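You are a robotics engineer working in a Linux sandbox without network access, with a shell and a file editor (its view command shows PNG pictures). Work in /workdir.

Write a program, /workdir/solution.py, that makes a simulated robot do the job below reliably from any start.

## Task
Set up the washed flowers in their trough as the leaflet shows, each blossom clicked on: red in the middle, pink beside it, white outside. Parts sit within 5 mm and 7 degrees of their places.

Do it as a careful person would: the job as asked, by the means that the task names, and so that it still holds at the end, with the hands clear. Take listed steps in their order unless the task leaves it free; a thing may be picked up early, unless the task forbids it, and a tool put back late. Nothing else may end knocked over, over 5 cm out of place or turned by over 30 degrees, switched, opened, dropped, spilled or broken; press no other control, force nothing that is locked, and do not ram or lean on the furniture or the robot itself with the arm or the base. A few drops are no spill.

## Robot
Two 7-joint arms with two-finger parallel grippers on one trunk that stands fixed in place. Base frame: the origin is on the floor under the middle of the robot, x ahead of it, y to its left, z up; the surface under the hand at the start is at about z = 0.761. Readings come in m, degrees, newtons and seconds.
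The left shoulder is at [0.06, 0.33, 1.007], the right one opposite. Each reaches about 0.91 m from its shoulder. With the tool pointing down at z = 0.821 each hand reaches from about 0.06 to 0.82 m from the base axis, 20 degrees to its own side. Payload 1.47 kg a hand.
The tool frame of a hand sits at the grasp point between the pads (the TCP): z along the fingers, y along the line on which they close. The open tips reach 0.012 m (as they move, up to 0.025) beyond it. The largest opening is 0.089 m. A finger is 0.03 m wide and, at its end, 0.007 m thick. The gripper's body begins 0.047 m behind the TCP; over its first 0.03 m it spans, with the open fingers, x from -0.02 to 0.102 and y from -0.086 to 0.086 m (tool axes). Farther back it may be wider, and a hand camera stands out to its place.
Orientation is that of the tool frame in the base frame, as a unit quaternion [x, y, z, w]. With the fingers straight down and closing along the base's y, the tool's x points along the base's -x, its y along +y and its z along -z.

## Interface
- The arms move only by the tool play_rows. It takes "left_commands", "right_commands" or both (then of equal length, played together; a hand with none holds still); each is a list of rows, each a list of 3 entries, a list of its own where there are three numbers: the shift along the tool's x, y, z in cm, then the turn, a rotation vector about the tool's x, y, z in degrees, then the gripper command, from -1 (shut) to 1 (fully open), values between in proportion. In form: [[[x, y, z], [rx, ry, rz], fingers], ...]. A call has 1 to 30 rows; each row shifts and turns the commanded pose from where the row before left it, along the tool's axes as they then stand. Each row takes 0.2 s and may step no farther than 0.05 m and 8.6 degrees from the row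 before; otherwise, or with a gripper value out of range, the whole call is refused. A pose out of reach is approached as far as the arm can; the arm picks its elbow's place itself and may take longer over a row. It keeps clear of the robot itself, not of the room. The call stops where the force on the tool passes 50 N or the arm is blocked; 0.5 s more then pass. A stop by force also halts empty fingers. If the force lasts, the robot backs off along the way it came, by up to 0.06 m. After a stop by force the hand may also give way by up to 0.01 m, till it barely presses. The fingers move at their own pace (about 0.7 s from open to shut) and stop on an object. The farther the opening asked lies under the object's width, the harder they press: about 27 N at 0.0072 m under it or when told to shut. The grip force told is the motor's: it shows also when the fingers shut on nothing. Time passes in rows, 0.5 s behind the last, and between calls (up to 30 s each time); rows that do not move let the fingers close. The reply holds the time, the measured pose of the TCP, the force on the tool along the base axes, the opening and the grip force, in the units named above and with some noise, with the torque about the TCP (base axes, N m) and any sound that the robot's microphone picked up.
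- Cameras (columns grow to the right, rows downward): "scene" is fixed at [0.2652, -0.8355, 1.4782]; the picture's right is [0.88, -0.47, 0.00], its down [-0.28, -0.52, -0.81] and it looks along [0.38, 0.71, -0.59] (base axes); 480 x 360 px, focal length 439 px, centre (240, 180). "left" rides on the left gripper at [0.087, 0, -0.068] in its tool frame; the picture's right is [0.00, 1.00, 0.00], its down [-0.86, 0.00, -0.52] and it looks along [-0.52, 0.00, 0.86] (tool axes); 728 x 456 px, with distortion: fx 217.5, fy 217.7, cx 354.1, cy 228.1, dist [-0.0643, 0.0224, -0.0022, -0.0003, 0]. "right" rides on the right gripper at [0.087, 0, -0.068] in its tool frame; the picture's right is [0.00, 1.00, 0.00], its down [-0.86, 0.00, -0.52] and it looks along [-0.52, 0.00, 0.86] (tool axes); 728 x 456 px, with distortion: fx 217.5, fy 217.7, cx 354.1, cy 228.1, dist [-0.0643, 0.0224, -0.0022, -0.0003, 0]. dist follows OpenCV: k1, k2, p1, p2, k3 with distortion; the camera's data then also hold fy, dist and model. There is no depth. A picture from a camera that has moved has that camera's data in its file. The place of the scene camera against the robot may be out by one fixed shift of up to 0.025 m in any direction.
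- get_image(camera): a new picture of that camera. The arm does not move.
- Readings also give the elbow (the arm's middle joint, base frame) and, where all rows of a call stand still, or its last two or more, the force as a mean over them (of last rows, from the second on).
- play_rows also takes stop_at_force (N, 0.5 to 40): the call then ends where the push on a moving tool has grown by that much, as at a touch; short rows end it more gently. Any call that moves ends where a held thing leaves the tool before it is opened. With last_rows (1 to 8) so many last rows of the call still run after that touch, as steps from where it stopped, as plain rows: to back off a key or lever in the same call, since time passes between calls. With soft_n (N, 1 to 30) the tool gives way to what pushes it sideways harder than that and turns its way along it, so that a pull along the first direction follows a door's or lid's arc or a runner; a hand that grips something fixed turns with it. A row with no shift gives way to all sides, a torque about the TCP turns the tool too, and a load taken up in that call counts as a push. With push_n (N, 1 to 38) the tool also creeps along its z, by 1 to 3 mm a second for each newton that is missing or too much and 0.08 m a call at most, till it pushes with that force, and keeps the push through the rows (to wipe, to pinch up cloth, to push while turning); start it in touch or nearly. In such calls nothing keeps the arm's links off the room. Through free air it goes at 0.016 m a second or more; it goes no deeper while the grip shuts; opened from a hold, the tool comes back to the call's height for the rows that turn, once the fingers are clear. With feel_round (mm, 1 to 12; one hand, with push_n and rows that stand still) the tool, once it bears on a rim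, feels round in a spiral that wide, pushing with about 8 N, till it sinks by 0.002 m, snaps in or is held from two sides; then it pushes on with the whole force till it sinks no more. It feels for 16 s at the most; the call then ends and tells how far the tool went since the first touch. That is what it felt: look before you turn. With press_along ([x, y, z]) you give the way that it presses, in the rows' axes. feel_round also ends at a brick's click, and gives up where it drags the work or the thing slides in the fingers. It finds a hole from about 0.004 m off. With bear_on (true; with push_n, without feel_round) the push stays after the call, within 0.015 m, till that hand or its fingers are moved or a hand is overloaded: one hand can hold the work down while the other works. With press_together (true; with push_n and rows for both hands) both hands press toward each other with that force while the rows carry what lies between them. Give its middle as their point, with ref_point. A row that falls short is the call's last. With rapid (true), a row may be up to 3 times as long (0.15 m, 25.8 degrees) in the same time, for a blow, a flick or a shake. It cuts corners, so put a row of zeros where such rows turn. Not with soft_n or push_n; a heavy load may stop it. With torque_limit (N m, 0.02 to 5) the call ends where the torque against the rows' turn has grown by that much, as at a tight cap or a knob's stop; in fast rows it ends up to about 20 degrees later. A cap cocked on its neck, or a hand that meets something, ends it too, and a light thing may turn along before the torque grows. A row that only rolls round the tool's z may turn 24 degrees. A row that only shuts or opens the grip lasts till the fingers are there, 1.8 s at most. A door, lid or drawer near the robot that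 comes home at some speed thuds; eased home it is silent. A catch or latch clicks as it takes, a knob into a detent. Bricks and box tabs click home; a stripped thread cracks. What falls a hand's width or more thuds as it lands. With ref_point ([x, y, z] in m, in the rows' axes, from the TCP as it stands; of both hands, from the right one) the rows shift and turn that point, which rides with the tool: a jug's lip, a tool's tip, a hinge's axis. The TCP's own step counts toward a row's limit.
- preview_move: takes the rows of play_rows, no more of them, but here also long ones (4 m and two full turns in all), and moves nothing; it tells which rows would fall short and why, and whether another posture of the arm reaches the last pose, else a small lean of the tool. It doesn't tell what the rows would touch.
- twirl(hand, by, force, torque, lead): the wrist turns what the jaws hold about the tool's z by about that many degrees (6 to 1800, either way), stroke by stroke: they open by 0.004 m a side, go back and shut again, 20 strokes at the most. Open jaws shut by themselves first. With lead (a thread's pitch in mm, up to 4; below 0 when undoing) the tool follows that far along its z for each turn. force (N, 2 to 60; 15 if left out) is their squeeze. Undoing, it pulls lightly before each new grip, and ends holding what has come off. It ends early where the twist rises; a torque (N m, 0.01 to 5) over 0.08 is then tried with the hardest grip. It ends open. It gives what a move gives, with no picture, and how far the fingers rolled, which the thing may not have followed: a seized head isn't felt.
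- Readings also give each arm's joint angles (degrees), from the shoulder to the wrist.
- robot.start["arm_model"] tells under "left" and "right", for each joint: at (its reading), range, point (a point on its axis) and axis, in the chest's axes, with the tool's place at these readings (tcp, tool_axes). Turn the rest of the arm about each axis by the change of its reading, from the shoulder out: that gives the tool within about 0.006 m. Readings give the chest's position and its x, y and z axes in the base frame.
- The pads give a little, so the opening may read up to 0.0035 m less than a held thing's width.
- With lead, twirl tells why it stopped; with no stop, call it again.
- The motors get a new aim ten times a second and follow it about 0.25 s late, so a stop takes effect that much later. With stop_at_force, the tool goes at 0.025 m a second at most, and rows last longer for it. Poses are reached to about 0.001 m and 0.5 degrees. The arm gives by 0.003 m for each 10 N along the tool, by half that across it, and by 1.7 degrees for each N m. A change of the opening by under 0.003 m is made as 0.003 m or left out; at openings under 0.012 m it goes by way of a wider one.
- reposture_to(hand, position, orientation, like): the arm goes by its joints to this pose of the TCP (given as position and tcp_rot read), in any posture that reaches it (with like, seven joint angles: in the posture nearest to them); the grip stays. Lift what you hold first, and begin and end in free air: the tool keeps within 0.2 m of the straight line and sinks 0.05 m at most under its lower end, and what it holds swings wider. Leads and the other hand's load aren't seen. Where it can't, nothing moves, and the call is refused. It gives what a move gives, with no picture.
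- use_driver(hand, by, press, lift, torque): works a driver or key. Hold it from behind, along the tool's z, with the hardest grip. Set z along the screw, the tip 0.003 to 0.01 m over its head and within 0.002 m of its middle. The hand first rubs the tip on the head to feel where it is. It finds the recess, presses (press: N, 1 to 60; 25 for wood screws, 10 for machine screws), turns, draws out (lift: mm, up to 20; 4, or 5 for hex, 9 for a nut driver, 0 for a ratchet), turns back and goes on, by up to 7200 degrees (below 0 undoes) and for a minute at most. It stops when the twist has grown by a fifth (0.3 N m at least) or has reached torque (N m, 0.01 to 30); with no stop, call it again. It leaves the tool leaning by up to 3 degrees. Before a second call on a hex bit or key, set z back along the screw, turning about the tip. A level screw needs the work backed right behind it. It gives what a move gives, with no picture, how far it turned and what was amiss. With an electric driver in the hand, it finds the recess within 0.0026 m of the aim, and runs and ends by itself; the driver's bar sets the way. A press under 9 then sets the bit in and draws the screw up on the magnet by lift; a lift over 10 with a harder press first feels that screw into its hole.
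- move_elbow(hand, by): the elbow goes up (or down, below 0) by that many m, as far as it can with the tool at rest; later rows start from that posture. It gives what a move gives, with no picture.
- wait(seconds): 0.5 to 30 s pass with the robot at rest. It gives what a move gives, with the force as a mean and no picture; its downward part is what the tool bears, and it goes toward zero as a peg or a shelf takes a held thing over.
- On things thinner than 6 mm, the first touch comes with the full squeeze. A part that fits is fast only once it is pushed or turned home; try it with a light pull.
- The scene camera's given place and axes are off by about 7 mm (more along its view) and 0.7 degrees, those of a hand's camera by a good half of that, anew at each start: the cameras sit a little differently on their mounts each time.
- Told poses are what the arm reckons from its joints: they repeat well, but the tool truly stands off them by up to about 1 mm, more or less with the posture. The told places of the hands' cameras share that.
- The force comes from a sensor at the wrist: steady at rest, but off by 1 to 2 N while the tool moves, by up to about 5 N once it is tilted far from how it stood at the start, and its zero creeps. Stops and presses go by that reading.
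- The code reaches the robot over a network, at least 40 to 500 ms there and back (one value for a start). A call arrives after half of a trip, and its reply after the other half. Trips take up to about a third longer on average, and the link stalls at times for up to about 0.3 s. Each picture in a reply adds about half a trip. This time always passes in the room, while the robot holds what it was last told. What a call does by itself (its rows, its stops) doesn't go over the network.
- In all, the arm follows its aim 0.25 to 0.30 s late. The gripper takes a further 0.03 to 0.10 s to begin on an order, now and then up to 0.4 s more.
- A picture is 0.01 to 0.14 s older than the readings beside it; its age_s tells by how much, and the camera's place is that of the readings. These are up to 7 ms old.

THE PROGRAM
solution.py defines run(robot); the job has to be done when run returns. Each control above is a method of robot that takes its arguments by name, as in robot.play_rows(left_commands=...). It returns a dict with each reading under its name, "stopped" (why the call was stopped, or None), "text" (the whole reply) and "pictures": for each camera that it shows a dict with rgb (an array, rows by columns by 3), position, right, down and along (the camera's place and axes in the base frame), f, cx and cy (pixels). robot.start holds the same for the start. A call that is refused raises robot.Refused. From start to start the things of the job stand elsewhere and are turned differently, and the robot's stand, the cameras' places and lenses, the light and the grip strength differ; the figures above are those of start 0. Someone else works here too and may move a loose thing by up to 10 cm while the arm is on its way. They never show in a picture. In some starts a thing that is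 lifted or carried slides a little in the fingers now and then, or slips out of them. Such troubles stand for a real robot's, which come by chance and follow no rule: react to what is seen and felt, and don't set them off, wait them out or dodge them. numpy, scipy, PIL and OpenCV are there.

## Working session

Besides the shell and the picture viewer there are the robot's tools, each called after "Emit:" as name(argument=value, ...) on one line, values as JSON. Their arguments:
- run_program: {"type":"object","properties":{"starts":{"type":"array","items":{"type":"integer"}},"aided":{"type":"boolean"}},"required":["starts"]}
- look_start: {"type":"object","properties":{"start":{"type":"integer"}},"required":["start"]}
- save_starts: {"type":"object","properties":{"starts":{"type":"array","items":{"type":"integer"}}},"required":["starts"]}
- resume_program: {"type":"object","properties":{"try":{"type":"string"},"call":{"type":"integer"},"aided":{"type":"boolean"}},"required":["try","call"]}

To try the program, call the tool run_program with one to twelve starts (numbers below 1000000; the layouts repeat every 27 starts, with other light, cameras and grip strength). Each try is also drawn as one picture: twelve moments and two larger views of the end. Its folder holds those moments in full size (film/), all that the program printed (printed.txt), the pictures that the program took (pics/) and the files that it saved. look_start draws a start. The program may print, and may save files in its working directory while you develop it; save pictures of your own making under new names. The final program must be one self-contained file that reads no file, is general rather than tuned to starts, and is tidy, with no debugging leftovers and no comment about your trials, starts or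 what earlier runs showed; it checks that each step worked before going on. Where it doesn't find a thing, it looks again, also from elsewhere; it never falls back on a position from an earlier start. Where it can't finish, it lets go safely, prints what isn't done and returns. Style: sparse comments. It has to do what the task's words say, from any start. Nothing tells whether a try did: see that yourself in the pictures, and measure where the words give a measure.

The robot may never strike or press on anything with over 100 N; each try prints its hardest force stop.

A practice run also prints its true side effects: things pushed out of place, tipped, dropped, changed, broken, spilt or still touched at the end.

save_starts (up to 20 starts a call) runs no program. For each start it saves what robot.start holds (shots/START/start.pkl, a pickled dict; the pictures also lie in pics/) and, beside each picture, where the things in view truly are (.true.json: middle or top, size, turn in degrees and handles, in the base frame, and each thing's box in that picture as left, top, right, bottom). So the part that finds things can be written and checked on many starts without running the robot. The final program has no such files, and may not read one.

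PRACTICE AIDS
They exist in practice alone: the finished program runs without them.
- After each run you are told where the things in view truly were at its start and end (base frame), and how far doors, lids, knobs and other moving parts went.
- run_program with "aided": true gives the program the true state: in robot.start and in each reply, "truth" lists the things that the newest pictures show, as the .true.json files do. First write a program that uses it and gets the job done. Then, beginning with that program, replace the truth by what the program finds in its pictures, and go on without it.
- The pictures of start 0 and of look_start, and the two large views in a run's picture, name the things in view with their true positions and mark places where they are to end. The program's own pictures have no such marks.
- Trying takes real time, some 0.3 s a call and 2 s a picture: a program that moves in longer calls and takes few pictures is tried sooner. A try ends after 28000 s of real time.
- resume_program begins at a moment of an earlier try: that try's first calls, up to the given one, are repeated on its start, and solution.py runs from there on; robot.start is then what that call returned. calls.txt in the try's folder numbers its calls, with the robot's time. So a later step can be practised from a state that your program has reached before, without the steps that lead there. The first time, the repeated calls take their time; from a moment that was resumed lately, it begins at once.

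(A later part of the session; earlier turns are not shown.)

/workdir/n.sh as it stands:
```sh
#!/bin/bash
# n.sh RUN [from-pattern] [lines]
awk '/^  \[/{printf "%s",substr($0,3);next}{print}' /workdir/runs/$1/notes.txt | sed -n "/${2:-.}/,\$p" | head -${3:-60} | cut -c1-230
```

Emit:
run_program(starts=[1,3,7,16], aided=true)

```text
start 1: the program ran to its end; ended at 1124 s after 657 calls; force stops 0; side effects: posy stem3 on the floor; picture: runs/009_start1/film.png
truly, at the start (base frame, m): stem holder middle [0.44, 0.22, 0.805], turned 121.0 degrees; leafy stem middle [0.498, 0.442, 0.779], turned 9.0 degrees; leafy stem middle [0.364, 0.403, 0.778], turned 150.0 degrees; leafy stem middle [0.434, 0.068, 0.78], turned -35.0 degrees; leafy stem middle [0.397, 0.484, 0.779], turned 100.0 degrees; leafy stem middle [0.57, 0.27, 0.786], turned -126.0 degrees; white blossom middle [0.497, -0.122, 0.786], turned 122.0 degrees; pink blossom middle [0.393, -0.046, 0.786], turned 136.0 degrees; red blossom middle [0.55, -0.221, 0.786], turned -2.0 degrees; pink blossom middle [0.524, -0.016, 0.786], turned -87.0 degrees; white blossom middle [0.428, -0.152, 0.786], turned 18.0 degrees; flower board middle [0.496, 0.128, 0.778], turned -83.0 degrees; flower trough middle [0.556, 0.135, 0.789], turned -83.0 degrees; flower leaflet middle [0.807, -0.207, 0.892], turned -86.0 degrees; microfibre cloth middle [0.782, 0.21, 0.773], its own corners [[0.719, 0.266, 0.767], [0.717, 0.257, 0.773], [0.71, 0.254, 0.779], [0.724, 0.267, 0.784]], 28% lying open
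truly, at the end (base frame, m): stem holder middle [0.555, 0.136, 0.811], turned 96.0 degrees; leafy stem middle [0.56, 0.092, 0.878], turned 67.0 degrees; leafy stem middle [0.545, 0.221, 0.864], turned 56.0 degrees; leafy stem middle [0.55, 0.18, 0.878], turned 89.0 degrees; leafy stem middle [0.555, 0.136, 0.889], turned -34.0 degrees; white blossom middle [0.497, -0.122, 0.786], turned 122.0 degrees; pink blossom middle [0.393, -0.046, 0.786], turned 136.0 degrees; red blossom middle [0.55, -0.221, 0.786], turned -2.0 degrees; pink blossom middle [0.524, -0.016, 0.786], turned -87.0 degrees; white blossom middle [0.428, -0.152, 0.786], turned 18.0 degrees; flower board middle [0.496, 0.128, 0.778], turned -83.0 degrees; flower trough middle [0.556, 0.135, 0.789], turned -83.0 degrees
truly, parts that move: tall wardrobe door turns from 0 (shut) to 100 (open) degrees: 0 at the start, 0 to 0 on the way, 0 at the end; nozzle turns from 0 (shut) to 90 (open) degrees: 0 at the start, 0 to 0 on the way, 0 at the end
Setback: a move was refused (it found no way there; nothing moved).
While clearing the left hand, a move was refused (it found no way there; nothing moved).
While clearing the left hand, a move was refused (it found no way there; nothing moved).
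Setback: no stem was found.
Setback: no stem was found.
Setback: no stem was found.
Setback: no stem was found.
Setback: no stem was found.
Setback: no stem was found.
Not done: outer right stem, middle red blossom, inner left pink blossom, inner right pink blossom, outer left white blossom, outer right white blossom.
real 1156 cpu 152 views 237

start 3: the program ran to its end; ended at 1580 s after 729 calls; force stops 0; side effects: none; picture: runs/009_start3/film.png
truly, at the start (base frame, m): stem holder middle [0.517, -0.022, 0.803], turned -116.0 degrees; leafy stem middle [0.527, 0.243, 0.794], turned -112.0 degrees; leafy stem middle [0.506, 0.158, 0.777], turned 108.0 degrees; leafy stem middle [0.67, 0.158, 0.775], turned -95.0 degrees; leafy stem middle [0.508, 0.201, 0.778], turned -35.0 degrees; leafy stem middle [0.485, 0.294, 0.778], turned -5.0 degrees; white blossom middle [0.615, -0.257, 0.784], turned -91.0 degrees; pink blossom middle [0.439, -0.191, 0.784], turned 139.0 degrees; red blossom middle [0.638, -0.357, 0.784], turned 1.0 degrees; pink blossom middle [0.551, -0.149, 0.784], turned -178.0 degrees; white blossom middle [0.524, -0.295, 0.784], turned -91.0 degrees; flower board middle [0.556, -0.005, 0.776], turned -91.0 degrees; flower trough middle [0.616, -0.007, 0.787], turned -91.0 degrees; microfibre cloth middle [0.85, 0.036, 0.771], its own corners [[0.796, 0.101, 0.765], [0.793, 0.092, 0.771], [0.785, 0.09, 0.777], [0.801, 0.101, 0.782]], 28% lying open
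truly, at the end (base frame, m): stem holder middle [0.614, -0.004, 0.809], turned -91.0 degrees; leafy stem middle [0.612, -0.09, 0.862], turned 29.0 degrees; leafy stem middle [0.613, -0.048, 0.876], turned 90.0 degrees; leafy stem middle [0.614, -0.004, 0.887], turned 105.0 degrees; leafy stem middle [0.615, 0.04, 0.876], turned 27.0 degrees; leafy stem middle [0.616, 0.082, 0.862], turned -16.0 degrees; white blossom middle [0.616, 0.118, 0.944], turned -78.0 degrees; pink blossom middle [0.615, 0.061, 0.963], turned -148.0 degrees; red blossom middle [0.614, -0.004, 0.976], turned 43.0 degrees; pink blossom middle [0.613, -0.069, 0.963], turned 166.0 degrees; white blossom middle [0.612, -0.126, 0.944], turned -109.0 degrees
Setback: the stem is not where it was seen.
Setback: a move was refused (it found no way there; nothing moved).
Setback: the blossom does not click on.
The flowers are set up.
real 1810 cpu 266 views 223

start 7: the program did not end by itself; ended at 82 s after 49 calls; force stops 0; side effects: none; picture: runs/009_start7/film.png
truly, at the start (base frame, m): stem holder middle [0.446, 0.214, 0.798], turned 7.0 degrees; leafy stem middle [0.405, 0.32, 0.772], turned -39.0 degrees; leafy stem middle [0.621, 0.312, 0.768], turned 166.0 degrees; leafy stem middle [0.469, 0.249, 0.774], turned 83.0 degrees; leafy stem middle [0.446, 0.383, 0.773], turned 133.0 degrees; leafy stem middle [0.459, 0.128, 0.772], turned -180.0 degrees; white blossom middle [0.561, -0.172, 0.779], turned -89.0 degrees; pink blossom middle [0.407, -0.122, 0.779], turned 103.0 degrees; red blossom middle [0.567, -0.295, 0.779], turned -11.0 degrees; pink blossom middle [0.537, -0.1, 0.779], turned 32.0 degrees; white blossom middle [0.416, -0.193,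 0.779], turned -177.0 degrees; flower trough middle [0.55, 0.078, 0.782], turned -89.0 degrees; flower board middle [0.49, 0.076, 0.771], turned -89.0 degrees; flower leaflet middle [0.782, -0.272, 0.884], turned -92.0 degrees
truly, at the end (base frame, m): stem holder middle [0.446, 0.214, 0.798], turned 7.0 degrees; leafy stem middle [0.405, 0.32, 0.772], turned -39.0 degrees; leafy stem middle [0.621, 0.312, 0.768], turned 166.0 degrees; leafy stem middle [0.469, 0.249, 0.774], turned 83.0 degrees; leafy stem middle [0.446, 0.383, 0.773], turned 133.0 degrees; leafy stem middle [0.459, 0.128, 0.772], turned -180.0 degrees; white blossom middle [0.561, -0.172, 0.779], turned -89.0 degrees; pink blossom middle [0.407, -0.122, 0.779], turned 103.0 degrees; red blossom middle [0.567, -0.295, 0.779], turned -11.0 degrees; pink blossom middle [0.537, -0.1, 0.779], turned 32.0 degrees; white blossom middle [0.416, -0.193, 0.779], turned -177.0 degrees; flower board middle [0.49, 0.076, 0.771], turned -89.0 degrees; flower trough middle [0.55, 0.078, 0.782], turned -89.0 degrees; microfibre cloth middle [0.781, 0.133, 0.766], its own corners [[0.724, 0.195, 0.76], [0.721, 0.185, 0.766], [0.713, 0.183, 0.772], [0.729, 0.195, 0.777]], 28% lying open; tray middle [0.818, 0.1, 0.764], turned -89.0 degrees

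start 16: the program ran to its end; ended at 1010 s after 410 calls; force stops 0; side effects: none; picture: runs/009_start16/film.png
truly, at the start (base frame, m): stem holder middle [0.577, -0.044, 0.802], turned 52.0 degrees; leafy stem middle [0.73, 0.064, 0.774], turned -78.0 degrees; leafy stem middle [0.536, 0.17, 0.777], turned 158.0 degrees; leafy stem middle [0.551, 0.07, 0.776], turned -84.0 degrees; leafy stem middle [0.587, 0.211, 0.777], turned 137.0 degrees; leafy stem middle [0.677, 0.115, 0.795], turned -77.0 degrees; white blossom middle [0.69, -0.353, 0.783], turned -90.0 degrees; pink blossom middle [0.611, -0.357, 0.783], turned 97.0 degrees; red blossom middle [0.657, -0.458, 0.783], turned -104.0 degrees; pink blossom middle [0.634, -0.292, 0.783], turned 92.0 degrees; white blossom middle [0.517, -0.392, 0.783], turned -35.0 degrees; flower board middle [0.627, -0.103, 0.775], turned -90.0 degrees; flower trough middle [0.687, -0.103, 0.787], turned -90.0 degrees
truly, at the end (base frame, m): stem holder middle [0.688, -0.105, 0.808], turned 90.0 degrees; leafy stem middle [0.688, -0.019, 0.862], turned 44.0 degrees; leafy stem middle [0.688, -0.149, 0.875], turned 70.0 degrees; leafy stem middle [0.688, -0.104, 0.886], turned 57.0 degrees; leafy stem middle [0.688, -0.06, 0.875], turned -155.0 degrees; leafy stem middle [0.677, 0.114, 0.795], turned -72.0 degrees; white blossom middle [0.69, -0.353, 0.783], turned -90.0 degrees; pink blossom middle [0.611, -0.357, 0.783], turned 97.0 degrees; red blossom middle [0.657, -0.458, 0.783], turned -104.0 degrees; pink blossom middle [0.634, -0.292, 0.783], turned 92.0 degrees; white blossom middle [0.517, -0.392, 0.783], turned -35.0 degrees
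Setback: the stem cannot be gripped.
Setback: the stem cannot be gripped.
Setback: the stem cannot be gripped.
Setback: the stem cannot be gripped.
Setback: the stem cannot be gripped.
Setback: the stem cannot be gripped.
Setback: the stem cannot be gripped.
Not done: outer right stem, middle red blossom, inner left pink blossom, inner right pink blossom, outer left white blossom, outer right white blossom.
real 1128 cpu 284 views 146
```

```bash
cd /workdir && ls runs/009_start7; cat runs/009_start7/printed.txt | tail -5; tail -3 runs/009_start7/calls.txt | cut -c1-200; ./n.sh 009_start7 . 20; echo; ./n.sh 009_start3 . 330
```

```text
calls.txt
film
film.png
notes.txt
pics
printed.txt
solution.py
47 77.7 s play_rows
48 82.2 s reposture_to
49 82.2 s get_image
[0l 5][1l 11][2l 13][3l 14][4l 18][5l 20][6l 22][7l 24][8l 29][9l 31][10r 42][11r 44][12r 46][13r 50][14r 54][15r 55][16r 60][17r 61][18r 64]  stock h1 s1 s1 s12 s1 s1 r5 p3 w2 w2 p2
  choose stem [-89.8 -25.6 4.3 -87.7 133.5 21.4] right ASIDE [1.9 0.6 0.2]
[19r 82]

[0l 3][1l 10][2l 12][3l 14][4l 19][5l 21][6l 23][7l 26][8l 32][9l 35][10r 49][11r 52][12r 54][13r 58][14r 62][15r 64][16r 70][17r 72][18r 75]  stock h1 s2 s5 s1 w2 r5 w2 p4 p5
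  choose holder [-98.3 -18.5 -0.0 -98.7 -18.2 27.0] right  [1.5 0.3 0.3]
[19r 95][20r 100]  fit25 holder [0.1 0.8 -0.4 0.2 0.9 -0.7] 0.66 19,20
[21r 104]  fit26 holder [-1.8 -0.9 -1.1 0.1 0.2 0.1] 0.52 21
  took right holder 0.015 tilt 0 tip [0.0 0.0 56.0]
[22r 113][23l 124]  fit27 holder [-0.9 -0.9 -0.2 2.4 0.1 0.0] 0.60 22,23
  fit28 trough [-0.3 1.0 -0.5 0.0 -0.0 -0.1] 0.75 22,23
[24r 128][25l 128]  fit29 holder [0.4 1.1 -0.8 -0.7 0.6 0.0] 0.53 24,25
  fit30 trough [-0.4 -1.1 0.9 -0.0 -0.0 -0.1] 0.65 24,25
[26r 131][27l 131]  fit31 holder [-0.2 -0.9 0.0 0.1 -0.7 -0.0] 0.55 26,27
  fit32 trough [0.1 0.6 -0.3 -0.0 -0.0 -0.0] 0.63 26,27
  lower -3.0
[28l 145][29r 145]  fit33 holder [-1.2 0.8 0.9 -0.3 0.1 -0.5] 0.66 28,29
Done: holder in the trough.
  choose stem [-22.6 221.8 46.8 -169.4 274.6 11.6] right  [4.9 3.5 0.4]
[30r 154][31r 160]  fit34 stem [1.1 1.4 -1.5 1.2 0.9 0.0] 0.87 30,31
[32r 169]  fit35 stem [-0.4 0.6 -1.3 1.6 0.1 -0.0] 0.78 30,31,32
  choose stem [128.8 166.1 -5.7 -28.3 165.9 24.9] left ASIDE [3.6 2.4 0.2]
[33l 208][34l 214]  fit36 stem [1.0 -0.3 1.8 0.0 -0.5 -0.0] 0.80 33,34
[35l 220]  fit37 stem [-0.9 -0.3 -2.4 0.0 -0.1 -0.0] 0.71 35
  took left stem 0.008 tilt 90 tip [6.0 0.0 156.0]
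  stop l 234.8 stopped in row 12 (left hand): touch  0.008
  choose stem [-135.2 -68.9 5.6 -135.2 89.9 25.0] left  [2.5 0.4 0.4]
[36l 246][37l 251]  fit38 stem [-1.4 1.8 -2.8 -1.8 -0.2 0.0] 0.79 36,37
[38l 256]  fit39 stem [-2.4 0.3 1.6 -0.2 0.3 -0.0] 0.91 38
  took left stem 0.008 tilt 74 tip [4.8 0.0 53.6]
[39l 268][40r 272]  fit40 foot [-0.7 0.6 1.4 -1.2 0.1 0.0] 0.89 39,40
  fit41 holder [0.2 -0.5 0.0 0.3 0.2 0.7] 0.69 39,40
[41l 276][42r 276]  fit42 foot [-0.0 -0.2 -0.5 0.4 1.0 -0.0] 0.81 41,42
  fit43 holder [-0.3 -0.2 -0.4 0.0 0.1 -0.1] 0.65 41,42
  lower 20.0
  stop l 288.2 stopped in row 15 (left hand): touch  0.008
  lower 2.1
[43l 292][44r 292]  fit44 stem [-0.0 6.8 -0.7 -4.7 0.6 -0.0] 0.54 43x,44
[45l 298]  fit45 stem [0.6 -1.7 -1.3 0.0 1.3 0.0] 0.41 43x,44,45
Done: middle stem.
  choose stem [-78.2 276.2 0.7 -148.1 133.3 17.5] left ASIDE [3.4 2.2 0.2]
[46l 331][47l 335]  fit46 stem [-0.9 2.2 0.8 0.7 -0.5 0.0] 0.88 46,47
[48l 340]  fit47 stem [0.0 5.0 -0.4 -0.7 -0.0 0.0] 0.84 46,47,48
[49l 348]  fit48 stem [-0.7 -0.4 0.1 -0.3 -1.0 -0.0] 0.72 49
  took left stem 0.008 tilt 90 tip [6.0 0.0 156.0]
  stop l 363.7 stopped in row 3 (left hand): touch  0.008
  choose stem [-82.7 48.3 14.6 -83.8 207.3 32.8] left  [1.9 0.6 0.3]
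[50l 376][51l 383]  fit49 stem [6.3 1.2 -2.7 1.2 -2.1 0.0] 0.54 50,51x
[52l 385]  fit50 stem [6.1 2.4 -2.9 -0.2 -2.4 0.0] 0.43 50,51x,52x
[53l 391]  fit51 stem [6.5 1.2 -2.8 1.2 -2.0 0.0] 0.56 50,51x,52x,53
Setback: the stem is not where it was seen.
[54l 398][55l 400][56l 403][57l 405][58l 407][59l 413][60l 417][61r 431][62r 435][63r 440][64r 442][65r 447][66r 450][67r 453]  stock s0 s3 s1 s1 p6 w1 r6 p9 w6
  choose stem [-88.2 44.7 3.7 -98.4 198.9 45.1] right  [1.9 0.5 0.6]
[68r 468][69r 474]  fit56 stem [1.2 -0.7 -2.4 -0.0 0.9 -0.0] 0.80 68,69
[70r 485]  fit57 stem [1.1 0.0 2.5 -0.9 0.1 -0.0] 0.93 70
  took right stem 0.008 tilt 74 tip [6.7 0.0 53.1]
[71r 500][72l 508]  fit58 foot [0.2 1.8 3.8 -0.2 -2.5 0.0] 0.57 71,72
  fit59 holder [-0.2 -1.2 -2.2 1.2 0.1 0.3] 0.74 71,72
[73r 512][74l 512]  fit60 foot [1.0 -0.3 -1.7 -0.0 2.4 -0.0] 0.65 73,74
  fit61 holder [0.1 -0.3 -0.0 0.0 0.0 -0.0] 0.76 73,74
[75r 515][76l 515]  fit62 foot [-0.3 0.1 0.4 -0.5 0.5 0.0] 0.67 75,76
  fit63 holder [0.1 0.1 -0.1 0.0 0.0 0.2] 0.79 75,76
  lower 20.0
  lower 4.0
[77l 530][78r 530]  fit64 stem [0.5 -2.0 -0.1 0.8 0.6 -0.0] 0.46 77,78x
[79r 541]  fit65 stem [0.7 -1.9 -0.3 0.4 0.1 -0.0] 0.41 77,78x,79
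Done: inner left stem.
  choose stem [-192.5 141.7 3.3 -39.4 184.5 21.7] left  [4.6 2.1 0.9]
[80l 549][81l 554]  fit66 stem [-7.1 1.5 -4.3 -1.9 -5.5 0.0] 0.79 80,81
[82l 561]  fit67 stem [0.0 0.4 0.9 -1.2 0.4 -0.0] 0.98 82
  took left stem 0.008 tilt 74 tip [4.8 0.0 53.6]
[83l 582][84r 587]  fit68 foot [1.4 2.7 1.1 -2.3 2.4 -0.0] 0.85 83,84
  fit69 holder [-1.1 -2.8 -0.2 0.2 0.2 0.1] 0.73 83,84
[85l 590][86r 590]  fit70 foot [0.3 -0.4 0.3 2.9 -0.8 0.0] 0.83 85,86
  fit71 holder [1.0 0.0 -0.0 0.1 0.1 0.5] 0.75 85,86
  stop l 596.6 stopped in row 10 (left hand): touch  0.008
  lower 38.5
  lower 20.0
  stop l 623.0 stopped in row 11 (left hand): touch  0.008
  lower 2.9
[87l 626][88r 626]  fit72 stem [0.5 -3.9 0.2 1.9 0.4 0.0] 0.42 87x,88
[89l 630]  fit73 stem [0.7 -4.4 0.2 1.6 0.2 0.0] 0.42 87x,88,89
Done: inner right stem.
  choose stem [-25.3 333.8 45.7 -164.9 262.1 14.9] left  [5.7 4.3 0.4]
[90l 639][91l 646]  fit74 stem [0.4 -0.3 -0.2 0.3 0.3 -0.0] 0.91 90,91
[92l 653]  fit75 stem [1.2 -0.4 0.2 0.1 0.4 -0.0] 0.91 92
  took left stem 0.008 tilt 62 tip [3.1 0.0 58.4]
Setback: a move was refused (it found no way there; nothing moved).
  stop l 669.3 stopped in row 14 (left hand): touch  0.008
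[93l 680][94l 682][95l 685][96l 688][97l 691][98l 698][99l 701][100r 713][101r 716][102r 720][103r 722][104r 728][105r 730][106r 734]  stock p6 r5 w1 w4 p4
[107l 754][108l 758][109l 761][110l 764][111l 767][112l 774][113l 777][114r 788][115r 792][116r 796][117r 799][118r 804][119r 807][120r 810]  stock s4 s4 p5 r6 w4 p7 w4
  choose stem [-162.2 222.7 -0.8 -119.9 375.3 21.9] left  [5.0 2.8 0.9]
[121l 822][122l 828]  fit94 stem [1.1 -3.6 -0.8 -1.5 -0.6 -0.0] 0.72 121,122
[123l 834]  fit95 stem [0.1 3.0 1.2 0.4 0.4 0.0] 0.89 123
  took left stem 0.008 tilt 74 tip [4.8 0.0 53.6]
[124l 846][125r 855]  fit96 foot [-0.2 2.8 1.0 -1.2 0.0 0.0] 0.83 124,125
  fit97 holder [-0.4 -1.8 -0.0 0.2 -0.1 -0.1] 0.52 124,125
[126l 858][127r 858]  fit98 foot [-0.0 -1.4 0.4 0.3 -0.4 -0.0] 0.96 126,127
  fit99 holder [-0.7 -0.3 -0.4 0.4 -0.3 0.3] 0.54 126,127
  lower 20.0
  lower 2.0
[128l 874][129r 874]  fit100 stem [0.3 -0.1 -1.7 -1.1 0.7 -0.0] 0.63 128,129
Done: outer left stem.
  choose stem [-106.9 15.0 -2.2 -117.3 172.6 23.2] left  [4.7 2.9 0.2]
[130l 886][131l 891]  fit101 stem [-1.5 -3.3 0.3 -2.6 1.4 -0.0] 0.84 130,131
[132l 896]  fit102 stem [-0.5 2.3 -0.1 0.3 0.2 -0.0] 0.95 132
  took left stem 0.008 tilt 74 tip [4.8 0.0 53.6]
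[133l 912][134r 917]  fit103 foot [0.2 -0.2 -1.0 1.7 -0.3 0.0] 0.70 133,134
  fit104 holder [-1.3 -2.8 -0.5 0.2 0.0 0.1] 0.63 133,134
[135l 920][136r 920]  fit105 foot [0.8 1.1 0.3 -0.4 1.1 0.0] 0.61 135,136
  fit106 holder [0.1 0.1 0.3 0.0 -0.0 -0.1] 0.63 135,136
  lower 20.0
  lower 0.0
[137l 936][138r 936]  fit107 stem [-0.5 -3.7 -2.0 1.8 0.1 0.0] 0.42 137,138
Done: outer right stem.
  choose red blossom [25.6 -352.0 4.1 25.6 -352.0 31.1] right  [2.1 0.3 0.2]
[139r 946][140r 950]  fit108 socket [-2.6 4.3 0.8 -0.0 0.0 -0.0] 0.72 139,140
[141r 956]  took right red blossom 0.0343 tilt 15 tip [2.6 0.0 17.3]
[142r 966][143l 979]  fit109 socket [-0.4 0.5 0.2 -0.1 -1.5 0.0] 0.90 142,143
  fit110 pin [-2.1 0.5 -0.7 -0.0 -0.0 0.0] 0.77 142,143
[144r 982][145l 982]  fit111 socket [0.3 -0.1 0.1 0.2 1.9 -0.0] 0.88 144,145
  fit112 pin [-1.1 0.2 -0.1 -0.0 -0.0 0.0] 0.79 144,145
  stop r 989.1 stopped in row 14 (right hand): touch  0.0444
  lower 4.2
  stop r 992.6 stopped in row 5 (right hand): it sank and bears again, or is held from two sides snap 0.0444
Done: middle red blossom.
  choose pink blossom [-167.1 -195.4 5.9 -164.7 -185.4 30.9] left  [2.0 0.5 0.4]
[146l 1008][147l 1012]  fit113 socket [1.3 3.6 0.1 -0.0 -0.0 -0.0] 0.88 146,147
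[148l 1022]  took left pink blossom 0.0353 tilt 0 tip [0.0 0.0 17.0]
[149l 1035][150r 1042]  fit114 socket [0.7 -1.6 -1.9 -1.0 -1.3 -0.0] 0.96 149x,150
  fit115 pin [-4.3 3.4 -0.3 -0.0 -0.0 -0.0] 0.83 149,150
[151r 1049]  fit116 socket [0.3 -1.0 -2.5 -1.2 3.0 -0.0] 0.83 149x,150,151
  fit117 pin [-2.9 5.2 -0.6 -0.0 -0.0 0.0] 0.87 149,150,151
[152l 1053][153r 1053]  fit118 socket [-0.4 -1.6 -0.0 -1.7 -1.9 0.0] 0.88 152x,153
  fit119 pin [-0.5 0.2 -0.8 -0.0 -0.0 -0.0] 0.83 152,153
[154l 1056][155r 1056]  fit120 socket [0.1 1.0 0.3 -0.5 0.2 0.0] 0.88 154x,155
  fit121 pin [0.1 -0.2 -0.5 0.0 -0.0 0.0] 0.87 154,155
  stop l 1062.7 stopped in row 13 (left hand): touch  0.0455
  lower 3.6
  stop l 1065.8 stopped in row 5 (left hand): it sank and bears again, or is held from two sides snap 0.0455
Done: inner left pink blossom.
  choose pink blossom [-58.8 -142.1 5.1 -58.8 -142.1 32.1] right  [2.7 0.5 0.5]
[156r 1078][157r 1084]  fit122 socket [0.1 -5.2 -2.0 0.0 0.0 0.0] 0.84 156,157
[158r 1092]  took right pink blossom 0.036 tilt 15 tip [2.6 0.0 17.3]
[159r 1107][160l 1118]  fit123 socket [-2.1 0.3 0.2 -1.2 1.3 0.0] 0.77 159,160
  fit124 pin [-1.4 2.7 -1.2 -0.0 -0.0 -0.0] 0.83 159,160
[161l 1124]  fit125 socket [-0.9 -0.5 0.1 -1.3 0.8 -0.0] 0.82 159,160,161
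  fit126 pin [-1.0 2.4 -1.2 -0.0 -0.0 -0.0] 0.90 159,160,161
[162r 1128][163l 1128]  fit127 socket [-0.2 0.7 0.3 -0.8 1.2 -0.0] 0.90 162,163
  fit128 pin [0.1 0.1 -0.1 -0.0 0.0 -0.0] 0.81 162,163
  stop r 1134.8 stopped in row 13 (right hand): touch  0.0458
  lower 3.1
  stop r 1137.9 stopped in row 5 (right hand): it sank and bears again, or is held from two sides snap 0.0458
Done: inner right pink blossom.
  choose white blossom [4.0 -250.9 5.0 4.0 -250.9 32.0] right  [3.5 0.4 0.6]
[164r 1156][165r 1163]  fit129 socket [2.2 4.7 -5.6 0.0 -0.0 -0.0] 0.62 164,165
[166r 1175]  took right white blossom 0.0458 tilt 40 tip [6.4 0.0 19.3]
[167r 1189][168l 1193]  fit130 socket [-1.4 -0.3 -1.3 0.9 -0.7 0.0] 0.96 167x,168
  fit131 pin [-2.4 3.7 1.6 -0.0 -0.0 -0.0] 0.49 167x,168
[169l 1196]  fit132 socket [-1.5 -0.4 -1.4 1.3 -1.2 0.0] 0.98 167x,168,169
  fit133 pin [-3.4 2.7 1.9 -0.0 -0.0 -0.0] 0.66 167x,168,169
[170l 1205]  fit134 socket [-1.2 -0.1 -1.5 0.8 -1.3 0.0] 0.88 167x,168,169,170
  fit135 pin [-3.8 2.2 2.0 -0.0 -0.0 -0.0] 0.69 167x,168,169,170
[171r 1208][172l 1208]  fit136 socket [-0.0 0.0 0.0 -0.6 -0.3 0.0] 0.64 171x,172
  fit137 pin [0.1 -0.2 0.1 0.0 0.0 0.0] 0.32 171x,172
  stop r 1215.7 stopped in row 14 (right hand): touch  0.0458
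  lower 2.3
  stop r 1218.5 stopped in row 5 (right hand): it sank and bears again, or is held from two sides snap 0.0458
Done: outer left white blossom.
  choose white blossom [-87.2 -288.1 3.7 -87.2 -288.1 30.7] right  [1.8 0.4 0.3]
[173r 1231][174r 1236]  fit138 socket [5.6 -4.3 -9.3 -0.0 -0.0 -0.0] 0.85 173,174
[175r 1243]  took right white blossom 0.0444 tilt 0 tip [0.0 0.0 17.0]
[176r 1254][177l 1258]  fit139 socket [1.9 -2.5 -0.4 -0.7 -2.2 0.0] 0.96 176x,177
  fit140 pin [0.9 -0.0 1.3 0.0 0.0 -0.0] 0.83 176,177
[178l 1265]  fit141 socket [-0.4 -0.4 -0.5 2.6 -1.8 0.0] 0.98 176x,177,178
  fit142 pin [1.2 -0.6 1.5 0.0 0.0 -0.0] 0.90 176,177,178
[179r 1268][180l 1268]  fit143 socket [2.0 0.1 -0.3 -1.0 -1.2 0.0] 0.74 179x,180
  fit144 pin [-0.5 0.1 -4.4 -0.0 -0.0 -0.0] 0.74 179,180
[181r 1271][182l 1271]  fit145 socket [0.9 0.0 -0.3 0.5 -0.6 0.0] 0.96 181x,182
  fit146 pin [-0.4 0.6 -5.2 -0.0 -0.0 -0.0] 0.66 181,182
  stop r 1276.5 stopped in row 4 (right hand): touch  0.0444
  lower 20.8
[183r 1295][184l 1302]  fit147 socket [-1.7 -3.9 -4.3 -2.9 1.0 0.0] 0.70 183x,184
  fit148 pin [-3.0 3.0 -6.8 -0.0 -0.0 -0.0] 0.72 183,184
[185l 1306]  fit149 socket [-0.8 -5.0 -4.6 -3.4 0.8 0.0] 0.80 183x,184,185
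  fit150 pin [-3.0 2.7 -7.4 -0.0 -0.0 -0.0] 0.69 183,184,185
[186l 1325]  fit151 socket [-4.5 -0.6 -3.6 -3.6 2.5 0.0] 0.79 183x,184,185,186
  fit152 pin [-1.7 1.1 -1.6 -0.0 -0.0 -0.0] 0.71 183,184,185,186
[187r 1328][188l 1328]  fit153 socket [-0.8 -0.3 -1.6 -0.7 0.5 0.0] 0.79 187x,188
  fit154 pin [1.6 5.6 -2.7 -0.0 0.0 0.0] 0.67 187,188
[189r 1332][190l 1332]  fit155 socket [-0.5 -1.1 -0.0 0.1 1.5 -0.0] 0.75 189x,190
  fit156 pin [0.8 2.7 -3.2 -0.0 0.0 0.0] 0.82 189,190
  stop r 1337.0 stopped in row 5 (right hand): touch  0.0444
  lower 13.9
[191r 1357][192l 1369]  fit157 socket [2.9 -0.4 0.3 0.2 -1.7 -0.0] 0.96 191x,192
  fit158 pin [-0.7 4.5 0.4 -0.0 -0.0 -0.0] 0.57 191x,192
[193l 1372]  fit159 socket [3.7 -1.2 0.2 -0.3 -2.7 -0.0] 0.96 191x,192,193
  fit160 pin [-0.6 4.5 0.4 -0.0 0.0 -0.0] 0.66 191x,192,193
[194l 1381]  fit161 socket [0.1 2.4 1.1 -0.3 -1.0 -0.0] 0.94 191x,192,193,194
  fit162 pin [1.7 1.9 -0.2 -0.0 0.0 -0.0] 0.72 191x,192,193,194
[195r 1384][196l 1384]  fit163 socket [2.3 0.3 -0.4 2.9 -1.1 -0.0] 0.96 195x,196
  fit164 pin [0.0 0.7 -5.3 -0.0 0.0 -0.0] 0.62 195,196
[197r 1388][198l 1388]  fit165 socket [0.7 0.1 0.7 -1.2 -1.3 -0.0] 0.96 197x,198
  fit166 pin [-0.2 0.7 -4.5 -0.0 0.0 -0.0] 0.77 197,198
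  stop r 1393.0 stopped in row 5 (right hand): touch  0.0444
  lower 17.1
Setback: the blossom does not click on.
[199l 1438][200l 1443][201l 1447][202l 1449][203l 1451][204l 1458][205l 1460][206r 1473][207r 1476][208r 1480][209r 1482][210r 1488][211r 1490][212r 1493]  stock w12
  choose white blossom [-125.3 2.8 6.3 -125.3 2.8 33.3] right  [1.7 0.2 0.2]
[213r 1503][214r 1511]  fit167 socket [-4.5 -4.6 -2.7 0.0 0.0 -0.0] 0.72 213,214
[215r 1519]  took right white blossom 0.0357 tilt 0 tip [0.0 0.0 17.0]
[216r 1531][217l 1539]  fit168 socket [2.0 -1.2 -2.9 -0.2 -1.2 0.0] 0.96 216x,217
  fit169 pin [1.1 2.2 -0.3 -0.0 0.0 -0.0] 0.79 216,217
[218l 1548]  fit170 socket [-1.7 -0.1 -2.2 1.6 0.0 0.0] 0.98 216x,217,218
  fit171 pin [1.1 2.7 -0.0 -0.0 0.0 -0.0] 0.80 216,217,218
[219r 1552][220l 1552]  fit172 socket [1.3 0.9 0.2 -0.1 -1.8 0.0] 0.96 219x,220
  fit173 pin [-0.4 -0.0 1.0 -0.0 -0.0 -0.0] 0.68 219x,220
[221r 1555][222l 1555]  fit174 socket [0.0 0.3 0.3 1.2 0.0 0.0] 0.96 221x,222
  fit175 pin [0.2 -0.0 -0.1 -0.0 0.0 -0.0] 0.72 221,222
  stop r 1562.0 stopped in row 14 (right hand): touch  0.0458
  lower 2.6
  stop r 1564.9 stopped in row 5 (right hand): it sank and bears again, or is held from two sides snap 0.0458
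Done: outer right white blossom.
The flowers are set up.
```

View /workdir/runs/009_start3/film.png

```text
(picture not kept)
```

```bash
cd /workdir && free -m; cat /sys/fs/cgroup/memory.max /sys/fs/cgroup/memory.events /sys/fs/cgroup/memory.peak 2>/dev/null; dmesg 2>/dev/null | tail -3; df -h /workdir | tail -1; du -sh runs runs/009_start3/*; grep -n -i -B2 -A2 refus runs/009_start3/calls.txt | head; ./n.sh 009_start1 . 400 | grep -v "^  fit\|^\[.*fit" | head -70
```

```text
               total        used        free      shared  buff/cache   available
Mem:            3984         342        3389          13         475        3642
Swap:              0           0           0
/dev/vda        252G  3.2G   79G   4% /
1.7G	runs
[0l 9][1l 15][2l 17][3l 18][4l 22][5l 24][6l 26][7l 28][8l 34][9l 36][10r 47][11r 49][12r 51][13r 54][14r 57][15r 58][16r 63][17r 65][18r 67]  stock h1 s1 s1 s1 s0 s1 p1 r4 p10 w2 w4
  choose holder [-105.4 98.6 0.1 -105.4 98.2 27.1] left  [1.8 0.3 0.4]
  took left holder 0.0152 tilt 0 tip [0.0 0.0 56.0]
  lower -3.0
Done: holder in the trough.
  choose stem [88.0 80.0 20.6 -29.5 188.5 18.2] left  [1.8 0.4 0.4]
  took left stem 0.008 tilt 62 tip [6.2 0.0 51.7]
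  lower 20.0
  lower -0.0
Done: middle stem.
  choose stem [-76.8 8.4 2.9 -180.4 -112.0 22.7] right  [3.8 1.9 0.3]
  took right stem 0.008 tilt 74 tip [3.4 0.0 54.0]
  lower 20.0
  lower 0.0
Done: inner left stem.
  choose stem [-26.2 391.1 1.5 -17.0 232.9 23.3] left  [5.4 2.8 1.0]
  took left stem 0.008 tilt 74 tip [3.4 0.0 54.0]
  lower 20.0
  lower 0.0
Done: inner right stem.
  choose stem [-198.0 219.1 -1.9 -121.8 357.5 23.8] left  [4.9 3.1 0.2]
  took left stem 0.008 tilt 74 tip [3.4 0.0 59.0]
  lower 20.0
  lower 0.0
Done: outer left stem.
  choose stem [-196.1 359.6 2.1 -37.9 372.0 22.5] left  [5.4 3.5 0.3]
  took left stem 0.008 tilt 74 tip [3.4 0.0 59.0]
Setback: a move was refused (it found no way there; nothing moved).
While clearing the left hand, a move was refused (it found no way there; nothing moved).
While clearing the left hand, a move was refused (it found no way there; nothing moved).
  stop l 397.9 None thud 0.0132
[74l 405][75l 407][76l 409][77l 411][78l 413][79l 419][80l 422][81r 433][82r 436][83r 439][84r 442][85r 446][86r 448][87r 452]  stock p3 p4 r4 w3 w5
[88l 464][89l 467][90l 470][91l 472][92l 474][93l 480][94l 482][95r 492][96r 495][97r 497][98r 502][99r 505][100r 508]  stock p3 r4 p7 w5 w3
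Setback: no stem was found.
[101l 532][102l 533][103l 535][104l 540][105l 543][106l 550][107l 551][108r 565][109r 569][110r 571][111r 572][112r 578][113r 580]  stock p5 r2 p2 w4 w3
[114l 593][115l 596][116l 598][117l 601][118l 602][119l 608][120l 610][121r 620][122r 624][123r 625][124r 630][125r 632][126r 634]  stock r6 p4 p8 w2 w1
Setback: no stem was found.
[127l 647][128l 652][129l 654][130l 656][131l 658][132l 663][133l 665][134r 676][135r 680][136r 684][137r 685][138r 687][139r 692][140r 695]  stock p3 r6 p8 w2 w4
[141l 708][142l 712][143l 714][144l 715][145l 717][146l 722][147l 725][148r 736][149r 740][150r 742][151r 746][152r 749][153r 751]  stock p2 r5 p8 w1 w4
Setback: no stem was found.
[154l 765][155l 769][156l 772][157l 773][158l 775][159l 781][160l 783][161r 794][162r 798][163r 801][164r 803][165r 808][166r 810][167r 812]  stock p2 r6 p7 w3 w2
[168l 825][169l 829][170l 831][171l 834][172l 836][173l 841][174l 845][175r 854][176r 859][177r 862][178r 863][179r 868][180r 870][181r 873]  stock p1 r4 w3 w4 p4
Setback: no stem was found.
[182l 886][183l 890][184l 892][185l 895][186l 897][187l 902][188l 906][189r 917][190r 921][191r 925][192r 927][193r 931][194r 933][195r 936]  stock p7 r5 p3 w6 w5
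[196l 947][197l 952][198l 955][199l 958][200l 960][201l 966][202l 967][203r 977][204r 979][205r 982][206r 984][207r 988][208r 991][209r 993]  stock p4 p7 w3 w3 r5
Setback: no stem was found.
[210l 1005][211l 1010][212l 1012][213l 1015][214l 1018][215l 1023][216l 1026][217r 1037][218r 1041][219r 1044][220r 1046][221r 1051][222r 1053][223r 1056]  stock p3 p5 r6 w2 w3
[224l 1069][225l 1073][226l 1075][227l 1078][228l 1080][229l 1085][230l 1087][231r 1097][232r 1101][233r 1103][234r 1108][235r 1110][236r 1113]  stock p5 r5 p7 w2 w2
Setback: no stem was found.
Not done: outer right stem, middle red blossom, inner left pink blossom, inner right pink blossom, outer left white blossom, outer right white blossom.
```

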